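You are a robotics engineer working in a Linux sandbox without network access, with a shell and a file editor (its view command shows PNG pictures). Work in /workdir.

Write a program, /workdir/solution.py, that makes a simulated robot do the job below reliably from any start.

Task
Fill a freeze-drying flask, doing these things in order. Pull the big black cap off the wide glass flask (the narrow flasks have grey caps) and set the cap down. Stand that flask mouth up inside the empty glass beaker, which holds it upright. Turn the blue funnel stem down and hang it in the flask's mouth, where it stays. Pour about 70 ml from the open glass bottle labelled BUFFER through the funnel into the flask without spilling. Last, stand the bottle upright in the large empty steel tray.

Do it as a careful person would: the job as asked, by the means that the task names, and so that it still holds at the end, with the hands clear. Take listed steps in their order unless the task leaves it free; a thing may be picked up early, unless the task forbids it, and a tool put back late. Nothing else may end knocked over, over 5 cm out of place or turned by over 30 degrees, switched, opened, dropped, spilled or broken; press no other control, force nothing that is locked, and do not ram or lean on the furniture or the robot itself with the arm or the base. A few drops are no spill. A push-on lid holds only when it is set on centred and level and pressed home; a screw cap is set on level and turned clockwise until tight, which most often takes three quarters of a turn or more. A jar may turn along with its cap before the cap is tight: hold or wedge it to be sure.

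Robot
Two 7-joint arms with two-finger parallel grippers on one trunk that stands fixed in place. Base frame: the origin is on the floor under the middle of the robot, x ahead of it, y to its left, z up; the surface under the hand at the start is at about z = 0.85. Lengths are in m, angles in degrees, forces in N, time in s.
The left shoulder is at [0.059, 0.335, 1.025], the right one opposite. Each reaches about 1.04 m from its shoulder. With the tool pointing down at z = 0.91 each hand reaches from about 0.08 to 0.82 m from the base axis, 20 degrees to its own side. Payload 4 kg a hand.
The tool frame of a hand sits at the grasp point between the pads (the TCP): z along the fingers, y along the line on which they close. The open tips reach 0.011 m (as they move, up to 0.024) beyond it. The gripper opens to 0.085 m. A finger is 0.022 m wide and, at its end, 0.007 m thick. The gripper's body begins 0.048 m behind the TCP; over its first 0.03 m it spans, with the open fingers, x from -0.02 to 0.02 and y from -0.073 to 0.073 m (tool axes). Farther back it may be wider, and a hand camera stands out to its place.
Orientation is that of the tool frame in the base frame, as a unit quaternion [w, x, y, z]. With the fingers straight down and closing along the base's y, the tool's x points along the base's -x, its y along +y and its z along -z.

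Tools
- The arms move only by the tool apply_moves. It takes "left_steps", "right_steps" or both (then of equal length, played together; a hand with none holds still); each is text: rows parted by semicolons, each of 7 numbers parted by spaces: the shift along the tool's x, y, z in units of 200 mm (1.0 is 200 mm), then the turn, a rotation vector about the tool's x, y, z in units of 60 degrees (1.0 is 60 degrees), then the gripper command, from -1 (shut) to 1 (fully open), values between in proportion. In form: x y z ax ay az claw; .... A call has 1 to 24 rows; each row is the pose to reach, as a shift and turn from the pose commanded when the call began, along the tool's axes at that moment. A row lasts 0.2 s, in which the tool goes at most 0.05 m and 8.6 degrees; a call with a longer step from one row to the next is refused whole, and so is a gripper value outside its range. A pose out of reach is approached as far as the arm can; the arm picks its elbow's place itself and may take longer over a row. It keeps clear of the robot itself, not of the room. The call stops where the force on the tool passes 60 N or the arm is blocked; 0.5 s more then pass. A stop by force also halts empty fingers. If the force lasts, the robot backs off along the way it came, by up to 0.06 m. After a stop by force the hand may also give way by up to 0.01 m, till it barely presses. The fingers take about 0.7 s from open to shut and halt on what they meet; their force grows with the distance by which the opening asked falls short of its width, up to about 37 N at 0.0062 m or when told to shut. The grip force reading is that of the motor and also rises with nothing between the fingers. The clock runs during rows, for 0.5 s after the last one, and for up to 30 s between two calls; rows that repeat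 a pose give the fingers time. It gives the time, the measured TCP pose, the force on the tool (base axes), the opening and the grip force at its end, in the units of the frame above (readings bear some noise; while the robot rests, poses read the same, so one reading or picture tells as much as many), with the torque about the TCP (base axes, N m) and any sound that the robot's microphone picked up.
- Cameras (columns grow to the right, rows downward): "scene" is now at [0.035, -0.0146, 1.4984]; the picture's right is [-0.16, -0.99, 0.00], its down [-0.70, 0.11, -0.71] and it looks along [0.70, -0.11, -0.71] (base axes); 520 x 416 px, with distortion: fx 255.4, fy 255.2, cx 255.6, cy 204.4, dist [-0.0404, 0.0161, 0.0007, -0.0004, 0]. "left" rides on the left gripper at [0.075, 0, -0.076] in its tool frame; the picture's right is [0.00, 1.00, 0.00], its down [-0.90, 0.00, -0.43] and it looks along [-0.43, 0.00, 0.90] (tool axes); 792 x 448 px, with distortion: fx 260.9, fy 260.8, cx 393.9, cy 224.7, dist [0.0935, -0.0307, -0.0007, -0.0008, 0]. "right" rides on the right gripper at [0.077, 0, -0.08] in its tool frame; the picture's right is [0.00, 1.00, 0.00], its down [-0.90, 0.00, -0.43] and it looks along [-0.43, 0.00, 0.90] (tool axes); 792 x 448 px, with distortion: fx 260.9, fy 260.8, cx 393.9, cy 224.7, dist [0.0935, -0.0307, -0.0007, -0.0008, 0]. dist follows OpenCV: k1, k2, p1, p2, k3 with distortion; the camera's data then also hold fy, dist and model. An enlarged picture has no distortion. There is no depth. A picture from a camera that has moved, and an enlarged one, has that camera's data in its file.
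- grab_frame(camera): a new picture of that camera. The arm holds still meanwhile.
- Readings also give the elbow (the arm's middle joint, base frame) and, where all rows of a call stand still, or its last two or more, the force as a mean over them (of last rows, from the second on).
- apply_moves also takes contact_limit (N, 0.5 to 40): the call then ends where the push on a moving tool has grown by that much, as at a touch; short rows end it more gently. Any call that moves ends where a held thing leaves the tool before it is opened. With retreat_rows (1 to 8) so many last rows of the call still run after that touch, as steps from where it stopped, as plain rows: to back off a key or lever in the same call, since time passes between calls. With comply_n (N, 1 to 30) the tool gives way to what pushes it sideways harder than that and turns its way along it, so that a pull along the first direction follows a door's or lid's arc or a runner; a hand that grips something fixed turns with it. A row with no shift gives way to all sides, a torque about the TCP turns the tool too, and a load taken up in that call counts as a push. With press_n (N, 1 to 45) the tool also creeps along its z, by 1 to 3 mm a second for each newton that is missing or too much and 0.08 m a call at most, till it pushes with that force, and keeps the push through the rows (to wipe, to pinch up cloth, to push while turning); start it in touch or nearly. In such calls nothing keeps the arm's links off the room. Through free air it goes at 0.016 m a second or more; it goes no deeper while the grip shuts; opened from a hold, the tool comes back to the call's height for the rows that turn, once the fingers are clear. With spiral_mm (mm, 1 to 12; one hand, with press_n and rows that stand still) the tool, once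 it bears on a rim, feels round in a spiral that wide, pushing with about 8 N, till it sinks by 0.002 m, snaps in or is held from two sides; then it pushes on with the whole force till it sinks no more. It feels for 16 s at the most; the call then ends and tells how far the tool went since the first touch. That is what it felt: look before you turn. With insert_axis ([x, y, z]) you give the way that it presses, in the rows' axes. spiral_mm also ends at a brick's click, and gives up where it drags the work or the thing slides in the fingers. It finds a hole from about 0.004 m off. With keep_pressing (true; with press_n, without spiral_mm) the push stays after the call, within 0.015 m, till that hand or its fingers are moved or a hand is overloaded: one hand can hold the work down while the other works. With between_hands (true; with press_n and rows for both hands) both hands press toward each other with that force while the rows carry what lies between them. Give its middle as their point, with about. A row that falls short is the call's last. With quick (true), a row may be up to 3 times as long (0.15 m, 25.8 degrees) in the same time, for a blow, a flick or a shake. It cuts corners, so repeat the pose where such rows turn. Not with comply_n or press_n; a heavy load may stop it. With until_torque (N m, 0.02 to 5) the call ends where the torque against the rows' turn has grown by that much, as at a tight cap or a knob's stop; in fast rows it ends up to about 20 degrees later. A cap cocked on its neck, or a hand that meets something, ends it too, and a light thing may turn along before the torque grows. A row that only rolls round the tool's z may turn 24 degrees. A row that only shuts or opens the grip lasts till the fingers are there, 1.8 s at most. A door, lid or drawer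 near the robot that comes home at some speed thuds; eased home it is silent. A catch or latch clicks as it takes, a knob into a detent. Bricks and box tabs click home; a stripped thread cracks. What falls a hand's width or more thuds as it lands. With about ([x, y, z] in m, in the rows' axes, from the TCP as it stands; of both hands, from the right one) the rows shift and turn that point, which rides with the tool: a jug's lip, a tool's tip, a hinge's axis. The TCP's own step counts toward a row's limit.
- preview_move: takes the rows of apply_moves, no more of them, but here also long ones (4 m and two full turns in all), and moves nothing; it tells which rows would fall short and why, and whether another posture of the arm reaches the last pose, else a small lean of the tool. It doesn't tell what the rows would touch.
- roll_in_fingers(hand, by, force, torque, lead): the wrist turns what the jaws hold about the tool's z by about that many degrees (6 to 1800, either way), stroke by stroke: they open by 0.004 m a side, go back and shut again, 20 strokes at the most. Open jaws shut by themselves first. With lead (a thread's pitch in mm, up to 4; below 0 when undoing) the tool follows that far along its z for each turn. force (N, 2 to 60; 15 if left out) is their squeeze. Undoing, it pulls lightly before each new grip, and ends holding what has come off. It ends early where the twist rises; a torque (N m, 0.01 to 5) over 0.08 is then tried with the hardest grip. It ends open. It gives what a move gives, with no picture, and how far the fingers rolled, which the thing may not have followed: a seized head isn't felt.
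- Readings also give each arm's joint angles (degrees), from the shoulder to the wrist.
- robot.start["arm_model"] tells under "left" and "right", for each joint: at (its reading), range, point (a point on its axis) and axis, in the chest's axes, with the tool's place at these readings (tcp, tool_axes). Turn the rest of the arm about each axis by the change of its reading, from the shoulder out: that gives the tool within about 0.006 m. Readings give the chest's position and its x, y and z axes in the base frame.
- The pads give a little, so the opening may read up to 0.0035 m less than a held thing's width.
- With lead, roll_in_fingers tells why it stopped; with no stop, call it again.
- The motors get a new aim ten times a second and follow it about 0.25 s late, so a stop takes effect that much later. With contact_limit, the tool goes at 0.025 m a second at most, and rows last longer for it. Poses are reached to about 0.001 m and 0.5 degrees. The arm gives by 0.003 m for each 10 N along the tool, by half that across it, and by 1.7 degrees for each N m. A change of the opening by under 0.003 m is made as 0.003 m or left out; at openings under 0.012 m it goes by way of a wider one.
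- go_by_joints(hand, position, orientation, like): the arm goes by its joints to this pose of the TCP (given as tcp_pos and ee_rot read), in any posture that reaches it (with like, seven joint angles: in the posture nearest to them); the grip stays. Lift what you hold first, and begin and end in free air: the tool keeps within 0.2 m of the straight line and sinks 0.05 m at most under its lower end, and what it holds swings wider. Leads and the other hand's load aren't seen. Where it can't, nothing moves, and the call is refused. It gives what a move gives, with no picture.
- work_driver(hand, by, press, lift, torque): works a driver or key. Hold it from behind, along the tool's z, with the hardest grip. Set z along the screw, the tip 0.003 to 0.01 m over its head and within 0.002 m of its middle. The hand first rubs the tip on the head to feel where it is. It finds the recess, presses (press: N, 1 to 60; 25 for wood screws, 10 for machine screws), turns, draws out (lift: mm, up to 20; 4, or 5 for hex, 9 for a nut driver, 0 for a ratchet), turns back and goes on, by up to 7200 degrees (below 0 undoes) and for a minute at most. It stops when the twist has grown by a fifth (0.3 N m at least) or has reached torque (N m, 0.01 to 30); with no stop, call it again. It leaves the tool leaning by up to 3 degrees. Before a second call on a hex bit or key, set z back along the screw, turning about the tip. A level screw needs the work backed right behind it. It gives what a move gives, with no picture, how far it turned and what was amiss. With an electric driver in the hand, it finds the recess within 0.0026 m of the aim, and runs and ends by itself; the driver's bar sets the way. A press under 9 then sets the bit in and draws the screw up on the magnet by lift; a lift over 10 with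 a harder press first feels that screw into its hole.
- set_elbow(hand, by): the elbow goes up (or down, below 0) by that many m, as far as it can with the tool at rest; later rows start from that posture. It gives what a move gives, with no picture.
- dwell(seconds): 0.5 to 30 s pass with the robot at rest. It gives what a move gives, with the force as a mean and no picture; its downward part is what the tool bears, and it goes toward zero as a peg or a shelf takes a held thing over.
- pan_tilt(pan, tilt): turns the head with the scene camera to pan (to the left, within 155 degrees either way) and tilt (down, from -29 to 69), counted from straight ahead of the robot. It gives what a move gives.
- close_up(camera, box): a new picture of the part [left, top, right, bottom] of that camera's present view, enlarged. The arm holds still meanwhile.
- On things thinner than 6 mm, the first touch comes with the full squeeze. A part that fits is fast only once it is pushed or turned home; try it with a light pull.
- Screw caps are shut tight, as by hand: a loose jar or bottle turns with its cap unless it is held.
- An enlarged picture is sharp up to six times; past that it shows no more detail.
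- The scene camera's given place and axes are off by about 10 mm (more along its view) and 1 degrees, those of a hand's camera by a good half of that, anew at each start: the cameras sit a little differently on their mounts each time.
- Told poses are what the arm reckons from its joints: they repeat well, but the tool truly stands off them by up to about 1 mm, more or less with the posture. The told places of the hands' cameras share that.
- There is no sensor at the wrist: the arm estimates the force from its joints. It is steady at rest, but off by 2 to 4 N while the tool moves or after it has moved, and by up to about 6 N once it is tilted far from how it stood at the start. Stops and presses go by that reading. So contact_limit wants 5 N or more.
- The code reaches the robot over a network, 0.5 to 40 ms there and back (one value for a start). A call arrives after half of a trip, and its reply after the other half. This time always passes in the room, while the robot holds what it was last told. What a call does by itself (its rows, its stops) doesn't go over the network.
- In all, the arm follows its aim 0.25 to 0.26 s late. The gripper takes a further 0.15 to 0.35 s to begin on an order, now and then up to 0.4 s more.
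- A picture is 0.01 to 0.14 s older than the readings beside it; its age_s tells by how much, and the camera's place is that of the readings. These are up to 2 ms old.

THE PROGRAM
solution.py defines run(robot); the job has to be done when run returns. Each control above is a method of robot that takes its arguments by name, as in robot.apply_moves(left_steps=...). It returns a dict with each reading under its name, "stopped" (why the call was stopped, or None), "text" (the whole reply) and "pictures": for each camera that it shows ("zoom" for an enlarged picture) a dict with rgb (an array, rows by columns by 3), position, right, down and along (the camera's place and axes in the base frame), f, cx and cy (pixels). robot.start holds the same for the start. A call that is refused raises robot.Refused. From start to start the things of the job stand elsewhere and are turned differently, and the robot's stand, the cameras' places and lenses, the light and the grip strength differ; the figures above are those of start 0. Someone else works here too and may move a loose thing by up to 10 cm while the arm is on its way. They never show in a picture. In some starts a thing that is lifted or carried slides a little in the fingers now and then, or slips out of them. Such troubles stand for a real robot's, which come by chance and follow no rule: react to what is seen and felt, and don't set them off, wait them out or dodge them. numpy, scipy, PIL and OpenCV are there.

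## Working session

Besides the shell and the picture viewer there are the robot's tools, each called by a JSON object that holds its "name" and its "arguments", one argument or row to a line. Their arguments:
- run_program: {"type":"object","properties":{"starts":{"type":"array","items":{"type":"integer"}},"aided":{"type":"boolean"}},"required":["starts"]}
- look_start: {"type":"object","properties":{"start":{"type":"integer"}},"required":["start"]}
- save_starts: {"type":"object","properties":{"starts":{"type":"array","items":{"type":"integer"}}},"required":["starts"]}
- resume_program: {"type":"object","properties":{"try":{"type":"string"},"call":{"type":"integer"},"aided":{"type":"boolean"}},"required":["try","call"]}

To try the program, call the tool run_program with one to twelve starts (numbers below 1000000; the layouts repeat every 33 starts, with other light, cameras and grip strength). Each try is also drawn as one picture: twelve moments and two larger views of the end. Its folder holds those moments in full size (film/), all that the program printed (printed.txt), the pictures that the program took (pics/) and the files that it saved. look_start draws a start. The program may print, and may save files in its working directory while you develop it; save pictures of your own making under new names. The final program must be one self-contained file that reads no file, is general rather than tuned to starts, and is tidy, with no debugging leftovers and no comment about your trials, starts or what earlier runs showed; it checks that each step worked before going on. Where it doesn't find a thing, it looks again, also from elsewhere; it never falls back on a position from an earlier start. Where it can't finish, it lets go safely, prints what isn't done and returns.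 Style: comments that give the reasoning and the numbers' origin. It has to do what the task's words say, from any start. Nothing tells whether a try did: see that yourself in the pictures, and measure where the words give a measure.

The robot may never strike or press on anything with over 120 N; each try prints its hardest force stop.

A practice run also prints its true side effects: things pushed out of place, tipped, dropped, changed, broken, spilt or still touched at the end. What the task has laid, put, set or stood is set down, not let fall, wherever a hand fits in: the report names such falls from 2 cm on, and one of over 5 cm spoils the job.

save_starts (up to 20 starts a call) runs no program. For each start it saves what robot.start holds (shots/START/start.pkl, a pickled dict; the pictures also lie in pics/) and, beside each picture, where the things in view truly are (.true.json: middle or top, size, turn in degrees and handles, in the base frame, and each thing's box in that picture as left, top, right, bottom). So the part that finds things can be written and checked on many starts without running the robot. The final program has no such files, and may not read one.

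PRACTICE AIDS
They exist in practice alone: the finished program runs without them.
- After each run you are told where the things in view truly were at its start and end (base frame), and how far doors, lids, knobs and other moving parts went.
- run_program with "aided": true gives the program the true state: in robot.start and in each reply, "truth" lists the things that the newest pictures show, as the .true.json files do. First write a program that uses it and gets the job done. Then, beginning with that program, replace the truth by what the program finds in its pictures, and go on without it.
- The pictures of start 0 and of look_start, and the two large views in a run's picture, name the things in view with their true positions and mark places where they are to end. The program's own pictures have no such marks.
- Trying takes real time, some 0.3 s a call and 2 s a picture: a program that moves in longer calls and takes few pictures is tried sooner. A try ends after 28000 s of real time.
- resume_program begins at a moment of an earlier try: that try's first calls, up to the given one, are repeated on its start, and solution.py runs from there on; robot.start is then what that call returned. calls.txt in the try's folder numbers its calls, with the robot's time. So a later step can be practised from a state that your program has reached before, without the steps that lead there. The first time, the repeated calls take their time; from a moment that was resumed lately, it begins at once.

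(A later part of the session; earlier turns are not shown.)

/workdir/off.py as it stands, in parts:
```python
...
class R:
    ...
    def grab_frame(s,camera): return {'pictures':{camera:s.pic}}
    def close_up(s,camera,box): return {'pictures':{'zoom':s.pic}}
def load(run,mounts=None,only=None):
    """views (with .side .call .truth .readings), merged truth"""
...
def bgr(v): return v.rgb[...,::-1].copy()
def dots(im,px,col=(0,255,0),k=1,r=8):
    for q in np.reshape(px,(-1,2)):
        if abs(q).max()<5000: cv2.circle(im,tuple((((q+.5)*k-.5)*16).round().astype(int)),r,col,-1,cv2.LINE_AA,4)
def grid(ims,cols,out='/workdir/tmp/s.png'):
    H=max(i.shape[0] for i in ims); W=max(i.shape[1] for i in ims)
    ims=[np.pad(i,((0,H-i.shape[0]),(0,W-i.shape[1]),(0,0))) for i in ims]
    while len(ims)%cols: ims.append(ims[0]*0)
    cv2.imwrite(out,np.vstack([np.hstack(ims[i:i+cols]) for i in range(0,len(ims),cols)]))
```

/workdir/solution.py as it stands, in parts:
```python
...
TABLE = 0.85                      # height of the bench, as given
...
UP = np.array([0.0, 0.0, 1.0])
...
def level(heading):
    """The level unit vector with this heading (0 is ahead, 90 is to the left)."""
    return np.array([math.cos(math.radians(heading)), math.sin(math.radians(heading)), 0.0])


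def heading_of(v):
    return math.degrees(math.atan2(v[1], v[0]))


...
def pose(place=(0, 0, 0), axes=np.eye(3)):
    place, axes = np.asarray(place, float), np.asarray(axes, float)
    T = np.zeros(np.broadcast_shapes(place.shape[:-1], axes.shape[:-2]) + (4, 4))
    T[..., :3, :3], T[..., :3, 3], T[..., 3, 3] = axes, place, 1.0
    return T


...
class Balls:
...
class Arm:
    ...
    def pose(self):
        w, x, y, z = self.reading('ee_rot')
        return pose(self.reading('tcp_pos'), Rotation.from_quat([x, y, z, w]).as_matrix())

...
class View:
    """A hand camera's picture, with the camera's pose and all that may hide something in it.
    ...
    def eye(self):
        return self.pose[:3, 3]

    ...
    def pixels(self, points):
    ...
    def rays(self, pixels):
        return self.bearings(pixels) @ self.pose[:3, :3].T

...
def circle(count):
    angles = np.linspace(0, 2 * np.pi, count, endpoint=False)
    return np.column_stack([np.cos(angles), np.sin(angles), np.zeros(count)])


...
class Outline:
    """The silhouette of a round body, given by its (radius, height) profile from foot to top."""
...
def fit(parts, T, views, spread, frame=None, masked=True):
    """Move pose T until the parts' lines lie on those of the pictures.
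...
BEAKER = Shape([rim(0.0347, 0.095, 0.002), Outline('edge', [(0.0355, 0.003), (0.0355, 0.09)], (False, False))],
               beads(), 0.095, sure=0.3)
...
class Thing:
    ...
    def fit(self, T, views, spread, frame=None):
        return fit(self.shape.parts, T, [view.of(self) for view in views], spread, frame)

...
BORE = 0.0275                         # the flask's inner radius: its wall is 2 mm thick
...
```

```bash
cd /workdir; sed -n 545,660p solution.py; sed -n 800,850p solution.py; sed -n 975,1045p solution.py; sed -n 1380,1445p solution.py
```

```text
            raise Slipped(f'the {thing.name} slipped out of the {self.side} hand')


# ---------------------------------------------------------------- pictures

class View:
    """A hand camera's picture, with the camera's pose and all that may hide something in it.

    The black `hands` spoil any line that crosses them, even from behind.  The `screens` (Balls,
    by thing or arm) only hide what lies behind them.
    """

    def __init__(self, picture, tool_pose, mount, hands, screens):
        u, _, vt = np.linalg.svd(np.column_stack([picture[k] for k in ('right', 'down', 'along')]))
        self.told, self.tool = pose(picture['position'], u @ vt), tool_pose
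        self.focal = np.array([picture['f'], picture.get('fy', picture['f'])], float)
        self.centre = np.array([picture['cx'], picture['cy']], float)
        self.distortion = np.array(picture.get('dist', np.zeros(5)), float)
        self.rgb, self.hands, self.screens = np.ascontiguousarray(picture['rgb']), hands, screens
        # Logarithms make contrasts independent of brightness and colour cast; the 12 tames
        # the grain in black parts.
        red, green, blue = np.moveaxis(np.log(self.rgb.astype(np.float32) + 12), 2, 0)
        self.layers = {'grey': (red + green + blue) / 3, 'blue': blue - (red + green) / 2,
                       'brown': red - green}
        self.set_mount(mount)

    def set_mount(self, mount):
        self.pose = self.told @ nudge(mount)
        h, w = self.rgb.shape[:2]
        grid = np.mgrid[1.5:h:4, 1.5:w:4][::-1].transpose(1, 2, 0)
        to_balls = self.hands.middles - self.eye
        far = np.linalg.norm(to_balls, axis=1)
        seen = far > self.hands.radii + 0.02          # not the camera's own housing and stalk
        edge = np.sqrt(1 - (1.15 * self.hands.radii[seen] / far[seen]) ** 2)
        covered = (self.rays(grid.reshape(-1, 2)) @ unit(to_balls[seen]).T > edge).any(1)
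        free = cv2.morphologyEx((~covered).reshape(grid.shape[:2]).astype(np.uint8),
                                cv2.MORPH_OPEN, np.ones((7, 7), np.uint8))
        self.layers['free'] = cv2.resize(free, (w, h), interpolation=cv2.INTER_NEAREST).astype(np.float32)

    @property
    def eye(self):
        return self.pose[:3, 3]

    def on_hand(self):
        """The same view with the tool frame as its base frame."""
        view = copy.copy(self)
        view.pose = inverse(self.tool) @ self.pose
        return view

    def of(self, thing):
        """The same view for looking at a thing, which must not count as hiding itself."""
        view = copy.copy(self)
        view.screens = {owner: balls for owner, balls in self.screens.items() if owner is not thing}
        return view

    def pixels(self, points):
        local = (np.asarray(points) - self.eye) @ self.pose[:3, :3]
        depth = np.maximum(local[..., 2], 1e-3)
        x, y = local[..., 0] / depth, local[..., 1] / depth
        k1, k2, p1, p2, k3 = self.distortion
        r2 = np.minimum(x * x + y * y, 3.2)           # the lens model holds only inside the picture
        bulge = 1 + r2 * (k1 + r2 * (k2 + r2 * k3))
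        return np.stack([x * bulge + 2 * p1 * x * y + p2 * (r2 + 2 * x * x),
                         y * bulge + 2 * p2 * x * y + p1 * (r2 + 2 * y * y)], -1) * self.focal + self.centre

    def bearings(self, pixels):
        """Unit rays through pixels, in the camera's own axes."""
        K = np.diag([*self.focal, 1.0])
        K[:2, 2] = self.centre
        flat = cv2.undistortPointsIter(np.asarray(pixels, float).reshape(-1, 1, 2), K, self.distortion,
                                       None, None, (cv2.TERM_CRITERIA_COUNT, 12, 0)).reshape(-1, 2)
        return unit(np.column_stack([flat, np.ones(len(flat))]))

    def rays(self, pixels):
        return self.bearings(pixels) @ self.pose[:3, :3].T

    def sample(self, layer, pixels):
        """A layer's values at pixels (n, m, 2); 'free' is 0 outside the picture."""
        border = cv2.BORDER_CONSTANT if layer == 'free' else cv2.BORDER_REPLICATE
        return cv2.remap(self.layers[layer], np.clip(pixels, -9999, 9999).astype(np.float32), None,
                         cv2.INTER_LINEAR, borderMode=border)

    def shows(self, points):
        shown = self.sample('free', self.pixels(points[None]))[0] > 0.99
        sights = points - self.eye
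        for balls in self.screens.values():
            middles = balls.middles - self.eye
            along = unit(sights) @ middles.T
            before = (0 < along) & (along < np.linalg.norm(sights, axis=1)[:, None])
            shown &= ~(before & ((middles ** 2).sum(1) - along ** 2 < balls.radii ** 2)).any(1)
        return shown


# ---------------------------------------------------------------- fitting outlines

# The kinds of line that things show in a picture: the layer to read, and the contrast
# (a difference of logarithms) that counts as half sure.
KINDS = {'rim': ('grey', 0.12),       # a thin dark line, as the cut edge of glass
         'shine': ('grey', 0.08),     # a thin bright line, as a rolled steel edge
         'dark': ('grey', 0.30),      # darker inside than outside
         'blue': ('blue', 0.25),      # bluer inside
         'brown': ('brown', 0.05),    # redder inside
         'edge': ('grey', 0.10)}      # any step, as at the side of glass or steel


def evidence(kind, inside, on, outside):
    """The contrast that three samples across a line give for that kind of line."""
    if kind == 'rim':
        return np.maximum(np.minimum(inside, outside) - on, 0)
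    if kind == 'shine':
        return np.maximum(on - np.maximum(inside, outside), 0)
    if kind == 'edge':
        return abs(inside - outside)
    return np.maximum(outside - inside if kind == 'dark' else inside - outside, 0)


    if part.kind == 'edge':           # clutter has steps every way; a line has none along itself
        contrast = np.maximum(contrast - gaussian_filter1d(abs(read(0.0, (2,)) - read(0.0, (-2,))), 2), 0)
    # Strong lines count little more than clear ones, and each keeps a sharp peak.
    peak = maximum_filter1d(contrast, 9, axis=1)
    return points, gain * 2, contrast ** 2 / ((peak + 1e-6) * (peak + half_sure)), keep.mean()


def fit(parts, T, views, spread, frame=None, masked=True):
    """Move pose T until the parts' lines lie on those of the pictures.

    `spread` gives how far T may be off, as three shifts (m) and three turns (degrees) along
    and about the axes of `frame`; by default the base axes at the thing.  The search draws
    random changes and closes in on the best, so that stray lines do not hold it.
    """
    frame = pose(T[:3, 3]) if frame is None else frame
    spread = np.concatenate([spread[:3], np.radians(spread[3:])])
    total, start = np.zeros(6), T
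    for share in (1.0, 0.3, 0.1, 0.0):
        rows, tables, owners, cover = [], [], [], np.zeros(len(parts))
        for view, (number, part) in itertools.product(views, enumerate(parts)):
            reach = 2.5 * share * (spread[:3].max() + 0.08 * spread[3:].max())
            found = read_across(view, part, T, reach, masked)
            if found:
                points, gain, table, seen = found
                rows.append(np.hstack([gain @ frame[:3, :3],
                                       np.cross(points - frame[:3, 3], gain) @ frame[:3, :3]]) * spread)
                tables.append(table)
                owners += [number] * len(points)
                cover[number] += seen
        if not rows:
            return Match(T, np.zeros(len(parts)), cover)
        middle = max(t.shape[1] for t in tables) // 2 + 1
        table = np.vstack([np.pad(t, ((0, 0), (middle - t.shape[1] // 2,) * 2)) for t in tables])
        rows, every = np.vstack(rows), np.arange(len(table))
        if share == 0:
            best = table[:, middle - 2:middle + 3].max(1)             # within a pixel
            counts = np.bincount(owners, minlength=len(parts))
            return Match(T, np.bincount(owners, best, len(parts)) / np.maximum(counts, 1), cover)
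        mean, scatter = np.zeros(6), np.eye(6) * share ** 2
        for _ in range(12):
            draws = RANDOM.multivariate_normal(mean, scatter, 300, method='cholesky')
            places = draws @ rows.T
            blurred = cv2.GaussianBlur(table, (0, 0), max(0.8, 0.3 * np.median(places.std(0))), sigmaY=0.01)
            blurred /= max(blurred.max(), 1e-6)
            worth = blurred[every, np.clip(np.rint(places).astype(int) + middle, 0, 2 * middle)].sum(1)
            elite = draws[np.argsort(1.5 * ((draws + total) ** 2).sum(1) - worth)[:36]]
            mean, scatter = elite.mean(0), 0.8 * np.cov(elite.T) + 0.2 * scatter
        total += mean
        T = frame @ nudge(total * spread) @ inverse(frame) @ start



# ---------------------------------------------------------------- the things

@dataclass(eq=False)
class Shape:
    """What a thing looks like and takes up.  Its z is its axis and its origin its foot."""
    parts: list                       # lines to fit, the most telling first
    balls: np.ndarray                 # x, y, z, radius
    height: float
    sure: float = 0.35                # the least score of the first part that counts as seen
    sought: int = 0                   # the part to search the bench for
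    turns: range = range(1)           # those about its axis at which it looks different
    most_lean: float = 180.0          # while it is carried


def beads(*rows):
    return np.array([(0, 0, z, r) for r, z in rows])


def hoop(radius, z, ball, count):
    return np.column_stack([circle(count) * radius + UP * z, np.full(count, ball)])


# Profiles are (radius, height), read off enlarged pictures of the things.
FLASK_SIDE = [(0.015, 0.0), (0.021, 0.0035), (0.0255, 0.0095), (0.0285, 0.017), (0.0295, 0.025), (0.0295, 0.097)]
CAP_SIDE = [(0.0345, 0.0), (0.0345, 0.0195), (0.018, 0.0205), (0.018, 0.054)]
CAP_SEAT = 0.108                      # height of the cap's lower edge on the flask

FLASK = Shape([rim(0.0248, 0.119, 0.002), Outline('edge', FLASK_SIDE, (True, False))],
              beads((0.0295, 0.026), (0.0295, 0.05), (0.0295, 0.075), (0.028, 0.1)), 0.119, sure=0.25, sought=1)
CAP = Shape([Outline('dark', CAP_SIDE)],
            np.vstack([hoop(0.023, 0.011, 0.013, 8), beads((0.019, 0.038))]), 0.054,
            sure=0.5)                 # strict, since the black rubber valves have much the same outline
CAPPED_FLASK = Shape([Outline('dark', [(r, z + CAP_SEAT) for r, z in CAP_SIDE]), FLASK.parts[1]],
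                     np.vstack([FLASK.balls, CAP.balls + [0, 0, CAP_SEAT, 0]]), 0.162, sure=0.39)
BEAKER = Shape([rim(0.0347, 0.095, 0.002), Outline('edge', [(0.0355, 0.003), (0.0355, 0.09)], (False, False))],
               beads(), 0.095, sure=0.3)
FUNNEL = Shape([Outline('blue', [(0.0575, 0.0), (0.0575, 0.004), (0.0085, 0.07), (0.006, 0.125)])],
               np.vstack([hoop(0.05, 0.006, 0.01, 14), [[0.068, 0, 0.002, 0.012]],
                          beads((0.032, 0.022), (0.018, 0.05), (0.01, 0.08), (0.009, 0.1), (0.008, 0.118))]),
               0.125)
BOTTLE = Shape([rim(0.017, 0.136, 0.003),
                Outline('edge', [(0.035, 0.005), (0.035, 0.085), (0.0185, 0.112), (0.0185, 0.134)], (False, False))],
               np.vstack([hoop(0.022, 0.012, 0.014, 8),
                          beads((0.035, 0.04), (0.035, 0.06), (0.035, 0.078), (0.0195, 0.12))]),
               0.136, most_lean=25.0)
TRAY = Shape([rounded_oblong('shine', (0.102, 0.062), 0.016, 0.021, 0.002),
              rounded_oblong('edge', (0.1035, 0.0635), 0.0175, 0.021, 0.0)], beads(), 0.022,
             turns=range(0, 180, 5))
# The near right corner of the cardboard sheet that is taped to the bench.
SHEET = Shape([straight_lines('brown', [((0, 0.01, 0), (0, 0.25, 0), (-1, 0, 0)),
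                                        ((0.01, 0, 0), (0.25, 0, 0), (0, -1, 0))], 0.008)], beads(), 0.004,
              turns=range(-20, 21, 2))


def lying(height, slope):
    """The pose of a thing on its side: its foot this high over the bench, its axis this many degrees up."""
    return pose([0, 0, TABLE + height], turn([0, 1, 0], 90 - slope))


STANDING, ON_SHEET = pose([0, 0, TABLE]), pose([0, 0, TABLE + 0.004])
# The ways in which things come to rest.  They follow from the profiles: on its side, a thing
# rolls on its two widest rings.
RESTS = {CAPPED_FLASK: [lying(0.032, 3)], FLASK: [lying(0.0315, 0)], BOTTLE: [STANDING],
         FUNNEL: [STANDING, lying(0.055, -22.4)],
         CAP: [ON_SHEET, lying(0.056, -90), lying(0.0365, 0), lying(0.0415, -25.6)]}


@dataclass(eq=False)
class Thing:
    name: str


# ---------------------------------------------------------------- the amount in the flask

WANTED = 70.0
BORE = 0.0275                         # the flask's inner radius: its wall is 2 mm thick
# The bottle's wetted section is about 64 by 100 mm with its middle 65 mm from the lip, which
# gives 7.3 ml a degree; with liquid still on its way from the last step, up to 9 arrive.
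ML_PER_DEGREE, MOST_PER_DEGREE = 7.3, 9.0


def flask_volume(height):
    """The ml in the flask at a level over its foot.

    Its bottom takes 3.5 mm and its rounding 8.6 ml; the 3 % bring that in line with the beaker's scale.
    """
    return 1.03 * (math.pi * BORE ** 2 * (height - 0.0035) * 1e6 - 8.6)


def read_flask(before, now, foot):
    """The ml in the flask from two views from one place, or None where no level shows.

    In the difference of the pictures the liquid's surface is a disc, most often a dark one.  The
    level is where both its front and its back edge show; under 16 mm they are lost in the
    rounded bottom.
    """
    heights = np.arange(0.005, 0.07, 0.00025)
    facing = heading_of(before.eye - foot)
    arcs = BORE * np.array([[level(facing + side + a) for a in np.linspace(-55, 55, 51)] for side in (0, 180)])
    discs, backs = [], []
    for aside in np.arange(-0.005, 0.0055, 0.001):    # the flask has this much play in the beaker
        edges = []
        for arc, sign in zip(arcs, (-1, 1)):
            points = foot + aside * level(facing + 90) + heights[:, None, None] * UP + arc
            change = now.sample('grey', now.pixels(points)) - before.sample('grey', before.pixels(points))
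            step = sign * 6.25 * gaussian_filter(change, (2.5, 2), order=(1, 0))
            # An edge has to show along 70 % of the arc, which glints, drops and shadows do not.
            edges.append(np.percentile(maximum_filter1d(np.maximum(step, -0.7 * step), 5, axis=0), 30, axis=1))
        # The meniscus lifts the back edge by up to 3 mm.
        discs.append(np.sqrt(gaussian_filter1d(edges[0], 2) * maximum_filter1d(edges[1], 25)))
        backs.append(edges[1])
    disc = np.max(discs, 0) * (heights > 0.016)
    if disc.max() < 0.055:            # twice what grain and shadows give in a dry flask
        return None
    # The liquid bends and mirrors other lines, but from 5 mm over its level on nothing has changed.
    over = np.maximum.accumulate(np.max(backs, 0)[::-1])[::-1]
    height = heights[np.argmax(np.where(disc > 0.045, disc, -1)[:-20] - over[20:])]
    # The 4 mm of glass in front, of index 1.47, make the edge seem lower than it is.
    down = math.radians(90 - angle_between(before.eye - foot - UP * height, UP))
    return flask_volume(height + 0.004 * (math.tan(down) - math.tan(math.asin(math.sin(down) / 1.47))))


def stem_stays(before, now):
    """Whether the funnel's blue stem is where it was, in two views from one place."""
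    stem = cv2.GaussianBlur(before.layers['blue'], (0, 0), 3) > np.median(before.layers['blue']) + 0.25
    return not stem.any() or np.mean(now.layers['blue'][stem] > np.median(now.layers['blue']) + 0.12) > 0.5


# ---------------------------------------------------------------- the job

TRIES = 8                             # for each step
FUNNEL_SEAT = 0.055                   # the hung funnel's rim stands this far over the flask's
SPARE_SPOTS = dict.fromkeys(itertools.product((0.4, 0.48), (-0.45, -0.3, -0.15, 0, 0.15, 0.3, 0.45)), 0)
MOST_TILT = 108                       # beyond this, only some 6 ml in the bottle's shoulder are left
```

```bash
cd /workdir; cat > t_raw.py <<'E'
import sys,glob,cv2,numpy as np,os,re
from off import grid
ims=[]
for run in sys.argv[1:]:
    run=run.rstrip('/')
    calls=[l.split() for l in open(run+'/calls.txt')]
    calls=[(int(c[0]),float(c[1]),c[3]) for c in calls if len(c)>=4 and c[0].isdigit()]
    ups=[i for i,c in enumerate(calls) if c[2]=='close_up']
    dose=[i for i in ups if calls[i-1][2]=='dwell' and calls[i-1][1]-calls[i-2][1]>3][-1]
    k=ups.index(dose)
    z=sorted(glob.glob(run+'/pics/*_zoom.png'))
    print(run,len(ups),len(z),z[k])
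    im=cv2.imread(z[k]); s=400/im.shape[0]; im=cv2.resize(im,None,fx=s,fy=s,interpolation=cv2.INTER_AREA)
    cv2.putText(im,run[-4:],(3,13),0,.45,(0,255,255),1); ims.append(im)
grid(ims,4)
E
python t_raw.py runs/030_*
```

```text
runs/030_start3018 27 27 runs/030_start3018/pics/281_zoom.png
runs/030_start3019 26 26 runs/030_start3019/pics/284_zoom.png
runs/030_start3020 25 25 runs/030_start3020/pics/255_zoom.png
runs/030_start3021 23 23 runs/030_start3021/pics/242_zoom.png
runs/030_start3022 27 27 runs/030_start3022/pics/268_zoom.png
runs/030_start3023 25 25 runs/030_start3023/pics/264_zoom.png
runs/030_start3024 24 24 runs/030_start3024/pics/305_zoom.png
runs/030_start3025 23 23 runs/030_start3025/pics/241_zoom.png
runs/030_start3026 23 23 runs/030_start3026/pics/244_zoom.png
runs/030_start3027 26 26 runs/030_start3027/pics/250_zoom.png
runs/030_start3028 24 24 runs/030_start3028/pics/248_zoom.png
runs/030_start3029 24 24 runs/030_start3029/pics/250_zoom.png
```

View /workdir/tmp/s.png

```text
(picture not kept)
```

```bash
cd /workdir; cat > t_raw2.py <<'E'
"""dose pictures of clean runs: the beaker is registered anew in the zoom, then 60/70/80 ml ticks are drawn"""
import json
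from off import *
ims=[]
for run in sys.argv[1:]:
    run=run.rstrip('/')
    calls=[l.split() for l in open(run+'/calls.txt')]
    calls=[(int(c[0]),float(c[1]),c[3]) for c in calls if len(c)>=4 and c[0].isdigit()]
    ups=[i for i,c in enumerate(calls) if c[2]=='close_up']
    dose=[i for i in ups if calls[i-1][2]=='dwell' and calls[i-1][1]-calls[i-2][1]>3][-1]
    f=sorted(glob.glob(run+'/pics/*_zoom.png'))[ups.index(dose)]
    pic=json.load(open(f[:-3]+'json')); pic['rgb']=cv2.imread(f)[...,::-1]
    v=View(pic,np.eye(4),np.zeros(6),Balls(np.array([[0,0,-5,.01]])) if False else type('B',(),dict(middles=np.array([[0,0,-5.]]),radii=np.array([.01])))(),{})
    h,w=v.rgb.shape[:2]; ray=v.rays([[w/2,h/2]])[0]
    best=None
    for z in (.035,.045,.055):
        p=v.eye+ray*((TABLE+z-v.eye[2])/ray[2]); T=pose([p[0],p[1],TABLE])
        m=fit([BEAKER.parts[0],Outline('edge',[(0.0355,0.001),(0.0355,0.09)],(True,False))],T,[v],np.array([.008,.008,.002,.3,.3,.01]),masked=False)
        vals=list(vars(m).values())
        if best is None or vals[1].sum()>best[1].sum(): best=vals
    T=best[0]; fl=T[:3,3]+UP*0.004
    k=400/h; im=cv2.normalize(cv2.resize(bgr(v),None,fx=k,fy=k,interpolation=cv2.INTER_AREA),None,0,255,cv2.NORM_MINMAX)
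    dots(im,v.pixels(T[:3,3]+UP*.095+.0347*circle(40)),(0,255,255),k,r=14)
    dots(im,v.pixels(T[:3,3]+UP*.001+.0355*circle(40)),(0,255,255),k,r=14)
    face=heading_of(v.eye-fl)
    for ml,col in((60,(0,0,255)),(70,(0,255,0)),(80,(0,0,255))):
        hh=(ml/1.03+8.6)/(math.pi*BORE**2*1e6)+.0035-.0007
        dots(im,v.pixels(np.array([fl+UP*hh+BORE*level(face+a) for a in(-90,-75,-60,-45,-30,0,30,45,60,75,90)])),col,k,r=18)
    if v.pose[2,1]>0: im=im[::-1,::-1].copy()
    w=im.shape[1]; im=im[:,w//2-180:w//2+180].copy()
    cv2.putText(im,run[-4:],(3,13),0,.45,(0,255,255),1); ims.append(im); print(run,T[:3,3],best[1])
grid(ims,4)
E
python t_raw2.py runs/030_*; cmp solution.py runs/030_start3024/solution.py && echo same
```

```text
runs/030_start3018 [ 0.3541 -0.0802  0.8483] [0.2716 0.4749]
runs/030_start3019 [0.3884 0.1062 0.851 ] [0.2555 0.2507]
runs/030_start3020 [0.4452 0.0715 0.8497] [0.1599 0.2877]
runs/030_start3021 [ 0.4251 -0.114   0.8478] [0.3008 0.4746]
runs/030_start3022 [0.4315 0.0814 0.8493] [0.2544 0.408 ]
runs/030_start3023 [ 0.3461 -0.0649  0.8471] [0.3185 0.4439]
runs/030_start3024 [ 0.5303 -0.2285  0.8508] [0.3257 0.4084]
runs/030_start3025 [0.3769 0.0428 0.8498] [0.1487 0.2526]
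runs/030_start3026 [ 0.4314 -0.0093  0.8511] [0.2744 0.2326]
runs/030_start3027 [ 0.4115 -0.0006  0.8505] [0.3469 0.3816]
runs/030_start3028 [0.3656 0.086  0.849 ] [0.349  0.4104]
runs/030_start3029 [0.4348 0.0419 0.8484] [0.2865 0.4252]
same
```

{"name": "run_program", "arguments": {
  "starts": [3030,3031,3032,3033,3034,3035,3036,3037,3038,3039,3040,3041]
}}

```text
start 3030: the program ran to its end; ended at 533 s after 235 calls; force stops 0; side effects: none; picture: runs/031_start3030/film.png
truly, at the start (base frame, m): wide glass flask middle [0.71, 0.12, 0.885], turned -116.0 degrees; lab beaker middle [0.477, 0.096, 0.897], turned 131.0 degrees; funnel middle [0.341, 0.41, 0.912], turned -19.0 degrees; lab bottle middle [0.471, -0.372, 0.918], turned 42.0 degrees; steel instrument tray top [0.416, -0.119, 0.851], turned -45.0 degrees; steel instrument tray middle [0.416, -0.119, 0.861], turned -45.0 degrees; long-port rubber valve middle [0.663, 0.224, 0.869], turned -170.0 degrees; valve knob middle [0.684, 0.182, 0.869], turned to -0.0 degrees (shut 0.0, open 180.0); white tabbed stopper middle [0.668, 0.331, 0.865], turned 115.0 degrees; white tabbed stopper middle [0.663, 0.352, 0.862], turned -10.0 degrees; white tabbed stopper middle [0.656, 0.377, 0.863], turned 53.0 degrees; white tabbed stopper middle [0.688, 0.335, 0.863], turned 72.0 degrees; white tabbed stopper middle [0.676, 0.37, 0.863], turned -11.0 degrees; white tabbed stopper middle [0.684, 0.354, 0.863], turned -8.0 degrees; small zip bag middle [0.691, 0.349, 0.86]
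truly, at the end (base frame, m): wide glass flask middle [0.472, 0.092, 0.914], turned 95.0 degrees; lab beaker middle [0.475, 0.091, 0.897], turned 133.0 degrees; funnel middle [0.471, 0.101, 0.966], turned 94.0 degrees; lab bottle middle [0.416, -0.117, 0.919], turned 89.0 degrees; steel instrument tray top [0.416, -0.119, 0.851], turned -45.0 degrees; freeze dryer door middle [0.686, -0.502, 1.03], turned to 0.0 degrees (shut 0.0, open 115.0)
truly, parts that move: valve knob turns from 0 (shut) to 180 (open) degrees: -0 at the start, -0 to -0 on the way, -0 at the end; freeze dryer door turns from 0 (shut) to 115 (open) degrees: 0 at the start, 0 to 0 on the way, 0 at the end; front carton flap turns from 0 (shut) to 180 (open) degrees: 104 at the start, 104 to 104 on the way, 104 at the end; back carton flap turns from 0 (shut) to 180 (open) degrees: 104 at the start, 104 to 104 on the way, 104 at the end; valve knob turns from 0 (shut) to 180 (open) degrees: -0 at the start, -0 to -0 on the way, -0 at the end; valve knob turns from 0 (shut) to 180 (open) degrees: 0 at the start, 0 to 0 on the way, 0 at the end; freeze dryer power switch turns from 11 (shut) to -11 (open) degrees: 11 at the start, 11 to 11 on the way, 11 at the end
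Done; the flask holds about 72 ml.

start 3031: the program ran to its end; ended at 549 s after 253 calls; force stops 0; side effects: none; picture: runs/031_start3031/film.png
truly, at the start (base frame, m): wide glass flask middle [0.76, 0.07, 0.885], turned -116.0 degrees; lab beaker middle [0.379, -0.037, 0.897], turned -49.0 degrees; funnel middle [0.391, 0.252, 0.912], turned -146.0 degrees; lab bottle middle [0.518, -0.272, 0.918], turned 145.0 degrees; steel instrument tray top [0.368, -0.317, 0.851], turned -80.0 degrees; steel instrument tray middle [0.368, -0.317, 0.861], turned -80.0 degrees; cap middle [0.63, -0.37, 0.863], turned -90.0 degrees; long-port rubber valve middle [0.713, 0.174, 0.869], turned -170.0 degrees; white tabbed stopper middle [0.718, 0.281, 0.865], turned 115.0 degrees; white tabbed stopper middle [0.713, 0.302, 0.862], turned -10.0 degrees; white tabbed stopper middle [0.706, 0.328, 0.863], turned 53.0 degrees; white tabbed stopper middle [0.726, 0.32, 0.863], turned -11.0 degrees; valve knob middle [0.734, 0.132, 0.869], turned to -0.0 degrees (shut 0.0, open 180.0); white tabbed stopper middle [0.738, 0.285, 0.863], turned 72.0 degrees; white tabbed stopper middle [0.734, 0.305, 0.863], turned -8.0 degrees; small zip bag middle [0.741, 0.299, 0.86]
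truly, at the end (base frame, m): wide glass flask middle [0.378, -0.038, 0.914], turned 80.0 degrees; lab beaker middle [0.378, -0.037, 0.897], turned -49.0 degrees; funnel middle [0.384, -0.03, 0.966], turned 51.0 degrees; lab bottle middle [0.369, -0.317, 0.919], turned 164.0 degrees; steel instrument tray middle [0.368, -0.317, 0.861], turned -80.0 degrees
truly, parts that move: valve knob turns from 0 (shut) to 180 (open) degrees: -0 at the start, -0 to -0 on the way, -0 at the end; front carton flap turns from 0 (shut) to 180 (open) degrees: 104 at the start, 104 to 104 on the way, 104 at the end; back carton flap turns from 0 (shut) to 180 (open) degrees: 104 at the start, 104 to 104 on the way, 104 at the end; freeze dryer door turns from 0 (shut) to 115 (open) degrees: 0 at the start, 0 to 0 on the way, 0 at the end; valve knob turns from 0 (shut) to 180 (open) degrees: -0 at the start, -0 to -0 on the way, -0 at the end; valve knob turns from 0 (shut) to 180 (open) degrees: 0 at the start, 0 to 0 on the way, 0 at the end; cool key slides from 0 (shut) to 2 (open) mm: -0 at the start, -0 to -0 on the way, -0 at the end; freeze dryer power switch turns from 11 (shut) to -11 (open) degrees: 11 at the start, 11 to 11 on the way, 11 at the end
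Done; the flask holds about 69 ml.

start 3032: the program ran to its end; ended at 601 s after 261 calls; force stops 0; side effects: none; picture: runs/031_start3032/film.png
truly, at the start (base frame, m): wide glass flask middle [0.76, 0.07, 0.885], turned -116.0 degrees; lab beaker middle [0.427, 0.055, 0.897], turned -153.0 degrees; funnel middle [0.416, 0.406, 0.912], turned -70.0 degrees; lab bottle middle [0.524, -0.133, 0.918], turned -158.0 degrees; steel instrument tray top [0.462, -0.292, 0.851], turned -15.0 degrees; steel instrument tray middle [0.462, -0.292, 0.861], turned -15.0 degrees; long-port rubber valve middle [0.713, 0.174, 0.869], turned -170.0 degrees; white tabbed stopper middle [0.713, 0.302, 0.862], turned -10.0 degrees; white tabbed stopper middle [0.718, 0.281, 0.865], turned 115.0 degrees; white tabbed stopper middle [0.706, 0.327, 0.863], turned 53.0 degrees; white tabbed stopper middle [0.726, 0.32, 0.863], turned -11.0 degrees; white tabbed stopper middle [0.738, 0.285, 0.863], turned 72.0 degrees; white tabbed stopper middle [0.734, 0.304, 0.863], turned -8.0 degrees; valve knob middle [0.734, 0.132, 0.869], turned to -0.0 degrees (shut 0.0, open 180.0); small zip bag middle [0.741, 0.299, 0.86]; white tabbed stopper middle [0.734, 0.337, 0.863], turned 75.0 degrees
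truly, at the end (base frame, m): wide glass flask middle [0.426, 0.057, 0.914], turned 94.0 degrees; lab beaker middle [0.427, 0.056, 0.897], turned -154.0 degrees; funnel middle [0.433, 0.051, 0.966], turned -33.0 degrees; lab bottle middle [0.463, -0.287, 0.919], turned 44.0 degrees; steel instrument tray top [0.462, -0.292, 0.851], turned -15.0 degrees
truly, parts that move: valve knob turns from 0 (shut) to 180 (open) degrees: -0 at the start, -0 to -0 on the way, -0 at the end; front carton flap turns from 0 (shut) to 180 (open) degrees: 104 at the start, 104 to 104 on the way, 104 at the end; back carton flap turns from 0 (shut) to 180 (open) degrees: 104 at the start, 104 to 104 on the way, 104 at the end; freeze dryer door turns from 0 (shut) to 115 (open) degrees: 0 at the start, 0 to 0 on the way, 0 at the end; valve knob turns from 0 (shut) to 180 (open) degrees: -0 at the start, -0 to -0 on the way, -0 at the end; valve knob turns from 0 (shut) to 180 (open) degrees: 0 at the start, 0 to 0 on the way, 0 at the end; first manifold knob turns from 0 (shut) to 180 (open) degrees: 0 at the start, 0 to 0 on the way, 0 at the end
Trouble: the bottle is not where it was.
Done; the flask holds about 69 ml.

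start 3033: the program ran to its end; ended at 540 s after 244 calls; force stops 0; side effects: none; picture: runs/031_start3033/film.png
truly, at the start (base frame, m): wide glass flask middle [0.76, 0.02, 0.885], turned -116.0 degrees; lab beaker middle [0.524, 0.146, 0.897], turned 33.0 degrees; funnel middle [0.357, 0.097, 0.912], turned 177.0 degrees; lab bottle middle [0.532, -0.437, 0.918], turned -54.0 degrees; steel instrument tray top [0.442, -0.26, 0.851], turned -14.0 degrees; steel instrument tray middle [0.442, -0.26, 0.861], turned -14.0 degrees; cap middle [0.63, -0.42, 0.863], turned -90.0 degrees
truly, at the end (base frame, m): wide glass flask middle [0.524, 0.148, 0.914], turned 96.0 degrees; lab beaker middle [0.523, 0.146, 0.897], turned 33.0 degrees; funnel middle [0.53, 0.154, 0.966], turned 49.0 degrees; lab bottle middle [0.441, -0.258, 0.919], turned -10.0 degrees
truly, parts that move: valve knob turns from 0 (shut) to 180 (open) degrees: -0 at the start, -0 to -0 on the way, -0 at the end; front carton flap turns from 0 (shut) to 180 (open) degrees: 104 at the start, 104 to 104 on the way, 104 at the end; back carton flap turns from 0 (shut) to 180 (open) degrees: 104 at the start, 104 to 104 on the way, 104 at the end; freeze dryer door turns from 0 (shut) to 115 (open) degrees: 0 at the start, 0 to 0 on the way, 0 at the end; valve knob turns from 0 (shut) to 180 (open) degrees: -0 at the start, -0 to -0 on the way, -0 at the end; valve knob turns from 0 (shut) to 180 (open) degrees: 0 at the start, 0 to 0 on the way, 0 at the end; cool key slides from 0 (shut) to 2 (open) mm: -0 at the start, -0 to -0 on the way, -0 at the end; freeze dryer power switch turns from 11 (shut) to -11 (open) degrees: 11 at the start, 11 to 11 on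 the way, 11 at the end
Done; the flask holds about 71 ml.

start 3034: the program ran to its end; ended at 532 s after 254 calls; force stops 0; side effects: none; picture: runs/031_start3034/film.png
truly, at the start (base frame, m): wide glass flask middle [0.76, 0.12, 0.885], turned -116.0 degrees; lab beaker middle [0.431, 0.073, 0.897], turned 54.0 degrees; funnel middle [0.454, 0.288, 0.912], turned -149.0 degrees; lab bottle middle [0.585, -0.235, 0.918], turned 64.0 degrees; steel instrument tray top [0.396, -0.121, 0.851], turned -66.0 degrees; steel instrument tray middle [0.396, -0.121, 0.861], turned -66.0 degrees
truly, at the end (base frame, m): wide glass flask middle [0.431, 0.077, 0.914], turned 95.0 degrees; lab beaker middle [0.43, 0.075, 0.897], turned 55.0 degrees; funnel middle [0.436, 0.084, 0.965], turned 59.0 degrees; lab bottle middle [0.397, -0.121, 0.919], turned 93.0 degrees; steel instrument tray top [0.396, -0.121, 0.851], turned -66.0 degrees
truly, parts that move: valve knob turns from 0 (shut) to 180 (open) degrees: -0 at the start, -0 to -0 on the way, -0 at the end; front carton flap turns from 0 (shut) to 180 (open) degrees: 104 at the start, 104 to 104 on the way, 104 at the end; back carton flap turns from 0 (shut) to 180 (open) degrees: 104 at the start, 104 to 104 on the way, 104 at the end; freeze dryer door turns from 0 (shut) to 115 (open) degrees: 0 at the start, 0 to 0 on the way, 0 at the end; valve knob turns from 0 (shut) to 180 (open) degrees: -0 at the start, -0 to -0 on the way, -0 at the end; valve knob turns from 0 (shut) to 180 (open) degrees: 0 at the start, 0 to 0 on the way, 0 at the end; cool key slides from 0 (shut) to 2 (open) mm: -0 at the start, -0 to -0 on the way, -0 at the end; freeze dryer power switch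 turns from 11 (shut) to -11 (open) degrees: 11 at the start, 11 to 11 on the way, 11 at the end
Done; the flask holds about 74 ml.

start 3035: the program ran to its end; ended at 528 s after 244 calls; force stops 0; side effects: none; picture: runs/031_start3035/film.png
truly, at the start (base frame, m): wide glass flask middle [0.71, 0.12, 0.885], turned -116.0 degrees; lab beaker middle [0.403, 0.056, 0.897], turned -30.0 degrees; funnel middle [0.353, 0.202, 0.912], turned -151.0 degrees; lab bottle middle [0.524, -0.228, 0.918], turned -179.0 degrees; steel instrument tray top [0.366, -0.131, 0.851], turned -88.0 degrees; steel instrument tray middle [0.366, -0.131, 0.861], turned -88.0 degrees; cap middle [0.58, -0.32, 0.863], turned -90.0 degrees
truly, at the end (base frame, m): wide glass flask middle [0.403, 0.055, 0.914], turned 96.0 degrees; lab beaker middle [0.403, 0.056, 0.897], turned -30.0 degrees; funnel middle [0.412, 0.056, 0.965], turned 14.0 degrees; lab bottle middle [0.366, -0.131, 0.919], turned -150.0 degrees; steel instrument tray top [0.366, -0.131, 0.851], turned -88.0 degrees; freeze dryer door middle [0.686, -0.502, 1.03], turned to 0.0 degrees (shut 0.0, open 115.0); cool key middle [0.695, -0.683, 1.062], slid to -0.0 (shut 0.0, open 0.002)
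truly, parts that move: freeze dryer door turns from 0 (shut) to 115 (open) degrees: 0 at the start, 0 to 0 on the way, 0 at the end; cool key slides from 0 (shut) to 2 (open) mm: -0 at the start, -0 to -0 on the way, -0 at the end; valve knob turns from 0 (shut) to 180 (open) degrees: -0 at the start, -0 to -0 on the way, -0 at the end; front carton flap turns from 0 (shut) to 180 (open) degrees: 104 at the start, 104 to 104 on the way, 104 at the end; back carton flap turns from 0 (shut) to 180 (open) degrees: 104 at the start, 104 to 104 on the way, 104 at the end; valve knob turns from 0 (shut) to 180 (open) degrees: -0 at the start, -0 to -0 on the way, -0 at the end; valve knob turns from 0 (shut) to 180 (open) degrees: 0 at the start, 0 to 0 on the way, 0 at the end; freeze dryer power switch turns from 11 (shut) to -11 (open) degrees: 11 at the start, 11 to 11 on the way, 11 at the end
Done; the flask holds about 68 ml.

start 3036: the program ran to its end; ended at 545 s after 245 calls; force stops 0; side effects: none; picture: runs/031_start3036/film.png
truly, at the start (base frame, m): wide glass flask middle [0.76, 0.07, 0.885], turned -116.0 degrees; lab beaker middle [0.397, 0.073, 0.897], turned -139.0 degrees; funnel middle [0.383, 0.218, 0.912], turned -85.0 degrees; lab bottle middle [0.474, -0.416, 0.918], turned 4.0 degrees; steel instrument tray top [0.374, -0.105, 0.851], turned 92.0 degrees; steel instrument tray middle [0.374, -0.105, 0.861], turned 92.0 degrees
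truly, at the end (base frame, m): wide glass flask middle [0.396, 0.071, 0.914], turned 95.0 degrees; lab beaker middle [0.397, 0.073, 0.897], turned -139.0 degrees; funnel middle [0.405, 0.072, 0.966], turned 11.0 degrees; lab bottle middle [0.377, -0.105, 0.919], turned 49.0 degrees; steel instrument tray top [0.374, -0.105, 0.851], turned 92.0 degrees
truly, parts that move: valve knob turns from 0 (shut) to 180 (open) degrees: -0 at the start, -0 to -0 on the way, -0 at the end; front carton flap turns from 0 (shut) to 180 (open) degrees: 104 at the start, 104 to 104 on the way, 104 at the end; back carton flap turns from 0 (shut) to 180 (open) degrees: 104 at the start, 104 to 104 on the way, 104 at the end; freeze dryer door turns from 0 (shut) to 115 (open) degrees: 0 at the start, 0 to 0 on the way, 0 at the end; valve knob turns from 0 (shut) to 180 (open) degrees: -0 at the start, -0 to -0 on the way, -0 at the end; valve knob turns from 0 (shut) to 180 (open) degrees: 0 at the start, 0 to 0 on the way, 0 at the end; cool key slides from 0 (shut) to 2 (open) mm: -0 at the start, -0 to -0 on the way, -0 at the end; freeze dryer power switch turns from 11 (shut) to -11 (open) degrees: 11 at the start, 11 to 11 on the way, 11 at the end
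Done; the flask holds about 74 ml.

start 3037: the program ran to its end; ended at 523 s after 239 calls; force stops 0; side effects: none; picture: runs/031_start3037/film.png
truly, at the start (base frame, m): wide glass flask middle [0.76, 0.02, 0.885], turned -116.0 degrees; lab beaker middle [0.423, 0.029, 0.897], turned 151.0 degrees; funnel middle [0.369, 0.285, 0.912], turned 54.0 degrees; lab bottle middle [0.551, -0.145, 0.918], turned -88.0 degrees; steel instrument tray top [0.494, -0.328, 0.851], turned -76.0 degrees; steel instrument tray middle [0.494, -0.328, 0.861], turned -76.0 degrees
truly, at the end (base frame, m): wide glass flask middle [0.42, 0.028, 0.914], turned 97.0 degrees; lab beaker middle [0.422, 0.028, 0.897], turned 151.0 degrees; funnel middle [0.42, 0.037, 0.966], turned 83.0 degrees; lab bottle middle [0.494, -0.328, 0.919], turned -90.0 degrees; steel instrument tray top [0.494, -0.328, 0.851], turned -76.0 degrees
truly, parts that move: valve knob turns from 0 (shut) to 180 (open) degrees: -0 at the start, -0 to -0 on the way, -0 at the end; front carton flap turns from 0 (shut) to 180 (open) degrees: 104 at the start, 104 to 104 on the way, 104 at the end; back carton flap turns from 0 (shut) to 180 (open) degrees: 104 at the start, 104 to 104 on the way, 104 at the end; valve knob turns from 0 (shut) to 180 (open) degrees: -0 at the start, -0 to -0 on the way, -0 at the end; valve knob turns from 0 (shut) to 180 (open) degrees: 0 at the start, 0 to 0 on the way, 0 at the end; freeze dryer door turns from 0 (shut) to 115 (open) degrees: 0 at the start, 0 to 0 on the way, 0 at the end
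Done; the flask holds about 72 ml.

start 3038: the program ran to its end; ended at 596 s after 264 calls; force stops 0; side effects: none; picture: runs/031_start3038/film.png
truly, at the start (base frame, m): wide glass flask middle [0.71, 0.02, 0.885], turned -116.0 degrees; lab beaker middle [0.431, -0.061, 0.897], turned -151.0 degrees; funnel middle [0.409, 0.165, 0.912], turned -171.0 degrees; lab bottle middle [0.463, -0.458, 0.918], turned -130.0 degrees; steel instrument tray top [0.411, -0.269, 0.851], turned 151.0 degrees; steel instrument tray middle [0.411, -0.269, 0.861], turned 151.0 degrees; long-port rubber valve middle [0.663, 0.124, 0.869], turned -170.0 degrees; valve knob middle [0.684, 0.082, 0.869], turned to -0.0 degrees (shut 0.0, open 180.0); white tabbed stopper middle [0.668, 0.231, 0.865], turned 115.0 degrees; white tabbed stopper middle [0.663, 0.252, 0.862], turned -10.0 degrees; white tabbed stopper middle [0.656, 0.277, 0.863], turned 53.0 degrees; white tabbed stopper middle [0.688, 0.235, 0.863], turned 72.0 degrees; white tabbed stopper middle [0.676, 0.27, 0.863], turned -11.0 degrees; white tabbed stopper middle [0.684, 0.254, 0.863], turned -8.0 degrees; small zip bag middle [0.691, 0.249, 0.86]; cap middle [0.58, -0.42, 0.863], turned -90.0 degrees
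truly, at the end (base frame, m): wide glass flask middle [0.427, -0.063, 0.914], turned 95.0 degrees; lab beaker middle [0.429, -0.062, 0.897], turned -151.0 degrees; funnel middle [0.433, -0.057, 0.965], turned 44.0 degrees; lab bottle middle [0.412, -0.268, 0.919], turned -76.0 degrees; freeze dryer door middle [0.686, -0.602, 1.03], turned to 0.0 degrees (shut 0.0, open 115.0)
truly, parts that move: valve knob turns from 0 (shut) to 180 (open) degrees: -0 at the start, -0 to -0 on the way, -0 at the end; freeze dryer door turns from 0 (shut) to 115 (open) degrees: 0 at the start, 0 to 0 on the way, 0 at the end; front carton flap turns from 0 (shut) to 180 (open) degrees: 104 at the start, 104 to 104 on the way, 104 at the end; back carton flap turns from 0 (shut) to 180 (open) degrees: 104 at the start, 104 to 104 on the way, 104 at the end; valve knob turns from 0 (shut) to 180 (open) degrees: -0 at the start, -0 to -0 on the way, -0 at the end; valve knob turns from 0 (shut) to 180 (open) degrees: 0 at the start, 0 to 0 on the way, 0 at the end; cool key slides from 0 (shut) to 2 (open) mm: -0 at the start, -0 to -0 on the way, -0 at the end; freeze dryer power switch turns from 11 (shut) to -11 (open) degrees: 11 at the start, 11 to 11 on the way, 11 at the end
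Trouble: the funnel slipped out of the left hand.
Done; the flask holds about 70 ml.

start 3039: the program ran to its end; ended at 558 s after 250 calls; force stops 0; side effects: none; picture: runs/031_start3039/film.png
truly, at the start (base frame, m): wide glass flask middle [0.76, 0.07, 0.885], turned -116.0 degrees; lab beaker middle [0.475, -0.058, 0.897], turned -77.0 degrees; funnel middle [0.429, 0.162, 0.912], turned 170.0 degrees; lab bottle middle [0.533, -0.246, 0.918], turned 91.0 degrees; steel instrument tray top [0.378, -0.264, 0.851], turned 64.0 degrees; steel instrument tray middle [0.378, -0.264, 0.861], turned 64.0 degrees; cap middle [0.63, -0.37, 0.863], turned -90.0 degrees
truly, at the end (base frame, m): wide glass flask middle [0.474, -0.058, 0.914], turned 96.0 degrees; lab beaker middle [0.474, -0.058, 0.897], turned -77.0 degrees; funnel middle [0.482, -0.054, 0.966], turned 34.0 degrees; lab bottle middle [0.379, -0.263, 0.919], turned 106.0 degrees; steel instrument tray top [0.378, -0.264, 0.851], turned 64.0 degrees
truly, parts that move: valve knob turns from 0 (shut) to 180 (open) degrees: -0 at the start, -0 to -0 on the way, -0 at the end; front carton flap turns from 0 (shut) to 180 (open) degrees: 104 at the start, 104 to 104 on the way, 104 at the end; back carton flap turns from 0 (shut) to 180 (open) degrees: 104 at the start, 104 to 104 on the way, 104 at the end; freeze dryer door turns from 0 (shut) to 115 (open) degrees: 0 at the start, 0 to 0 on the way, 0 at the end; valve knob turns from 0 (shut) to 180 (open) degrees: -0 at the start, -0 to -0 on the way, -0 at the end; valve knob turns from 0 (shut) to 180 (open) degrees: 0 at the start, 0 to 0 on the way, 0 at the end; cool key slides from 0 (shut) to 2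 (open) mm: -0 at the start, -0 to -0 on the way, -0 at the end
Done; the flask holds about 68 ml.

start 3040: the program ran to its end; ended at 527 s after 249 calls; force stops 0; side effects: none; picture: runs/031_start3040/film.png
truly, at the start (base frame, m): wide glass flask middle [0.76, 0.12, 0.885], turned -116.0 degrees; lab beaker middle [0.472, 0.286, 0.897], turned 64.0 degrees; funnel middle [0.391, 0.156, 0.912], turned -176.0 degrees; lab bottle middle [0.528, -0.133, 0.918], turned -37.0 degrees; steel instrument tray top [0.436, -0.297, 0.851], turned 165.0 degrees; steel instrument tray middle [0.436, -0.297, 0.861], turned 165.0 degrees; cap middle [0.63, -0.32, 0.863], turned -90.0 degrees
truly, at the end (base frame, m): wide glass flask middle [0.47, 0.291, 0.914], turned 108.0 degrees; lab beaker middle [0.47, 0.289, 0.897], turned 63.0 degrees; funnel middle [0.474, 0.298, 0.965], turned 58.0 degrees; lab bottle middle [0.437, -0.295, 0.919], turned -38.0 degrees; steel instrument tray top [0.436, -0.297, 0.851], turned 165.0 degrees
truly, parts that move: valve knob turns from 0 (shut) to 180 (open) degrees: -0 at the start, -0 to -0 on the way, -0 at the end; freeze dryer door turns from 0 (shut) to 115 (open) degrees: 0 at the start, 0 to 0 on the way, 0 at the end; valve knob turns from 0 (shut) to 180 (open) degrees: -0 at the start, -0 to -0 on the way, -0 at the end; valve knob turns from 0 (shut) to 180 (open) degrees: 0 at the start, 0 to 0 on the way, 0 at the end; freeze dryer power switch turns from 11 (shut) to -11 (open) degrees: 11 at the start, 11 to 11 on the way, 11 at the end; cool key slides from 0 (shut) to 2 (open) mm: -0 at the start, -0 to -0 on the way, -0 at the end
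Done; the flask holds about 71 ml.

start 3041: the program ran to its end; ended at 543 s after 239 calls; force stops 0; side effects: none; picture: runs/031_start3041/film.png
truly, at the start (base frame, m): wide glass flask middle [0.76, 0.07, 0.885], turned -116.0 degrees; lab beaker middle [0.387, 0.0, 0.897], turned -39.0 degrees; funnel middle [0.52, 0.252, 0.912], turned -67.0 degrees; lab bottle middle [0.711, -0.381, 0.918], turned -159.0 degrees; steel instrument tray top [0.381, -0.327, 0.851], turned 115.0 degrees; steel instrument tray middle [0.381, -0.327, 0.861], turned 115.0 degrees; cap middle [0.63, -0.37, 0.863], turned -90.0 degrees
truly, at the end (base frame, m): wide glass flask middle [0.384, 0.001, 0.914], turned 93.0 degrees; lab beaker middle [0.384, 0.002, 0.897], turned -39.0 degrees; funnel middle [0.393, -0.001, 0.966], turned -9.0 degrees; lab bottle middle [0.381, -0.326, 0.919], turned -23.0 degrees; steel instrument tray top [0.381, -0.327, 0.851], turned 115.0 degrees; steel instrument tray middle [0.381, -0.327, 0.861], turned 115.0 degrees
truly, parts that move: valve knob turns from 0 (shut) to 180 (open) degrees: -0 at the start, -0 to -0 on the way, -0 at the end; front carton flap turns from 0 (shut) to 180 (open) degrees: 104 at the start, 104 to 104 on the way, 104 at the end; back carton flap turns from 0 (shut) to 180 (open) degrees: 104 at the start, 104 to 104 on the way, 104 at the end; freeze dryer door turns from 0 (shut) to 115 (open) degrees: 0 at the start, 0 to 0 on the way, 0 at the end; valve knob turns from 0 (shut) to 180 (open) degrees: -0 at the start, -0 to -0 on the way, -0 at the end; valve knob turns from 0 (shut) to 180 (open) degrees: 0 at the start, 0 to 0 on the way, 0 at the end; cool key slides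 from 0 (shut) to 2 (open) mm: -0 at the start, -0 to -0 on the way, -0 at the end; freeze dryer power switch turns from 11 (shut) to -11 (open) degrees: 11 at the start, 11 to 11 on the way, 11 at the end
Done; the flask holds about 70 ml.
```

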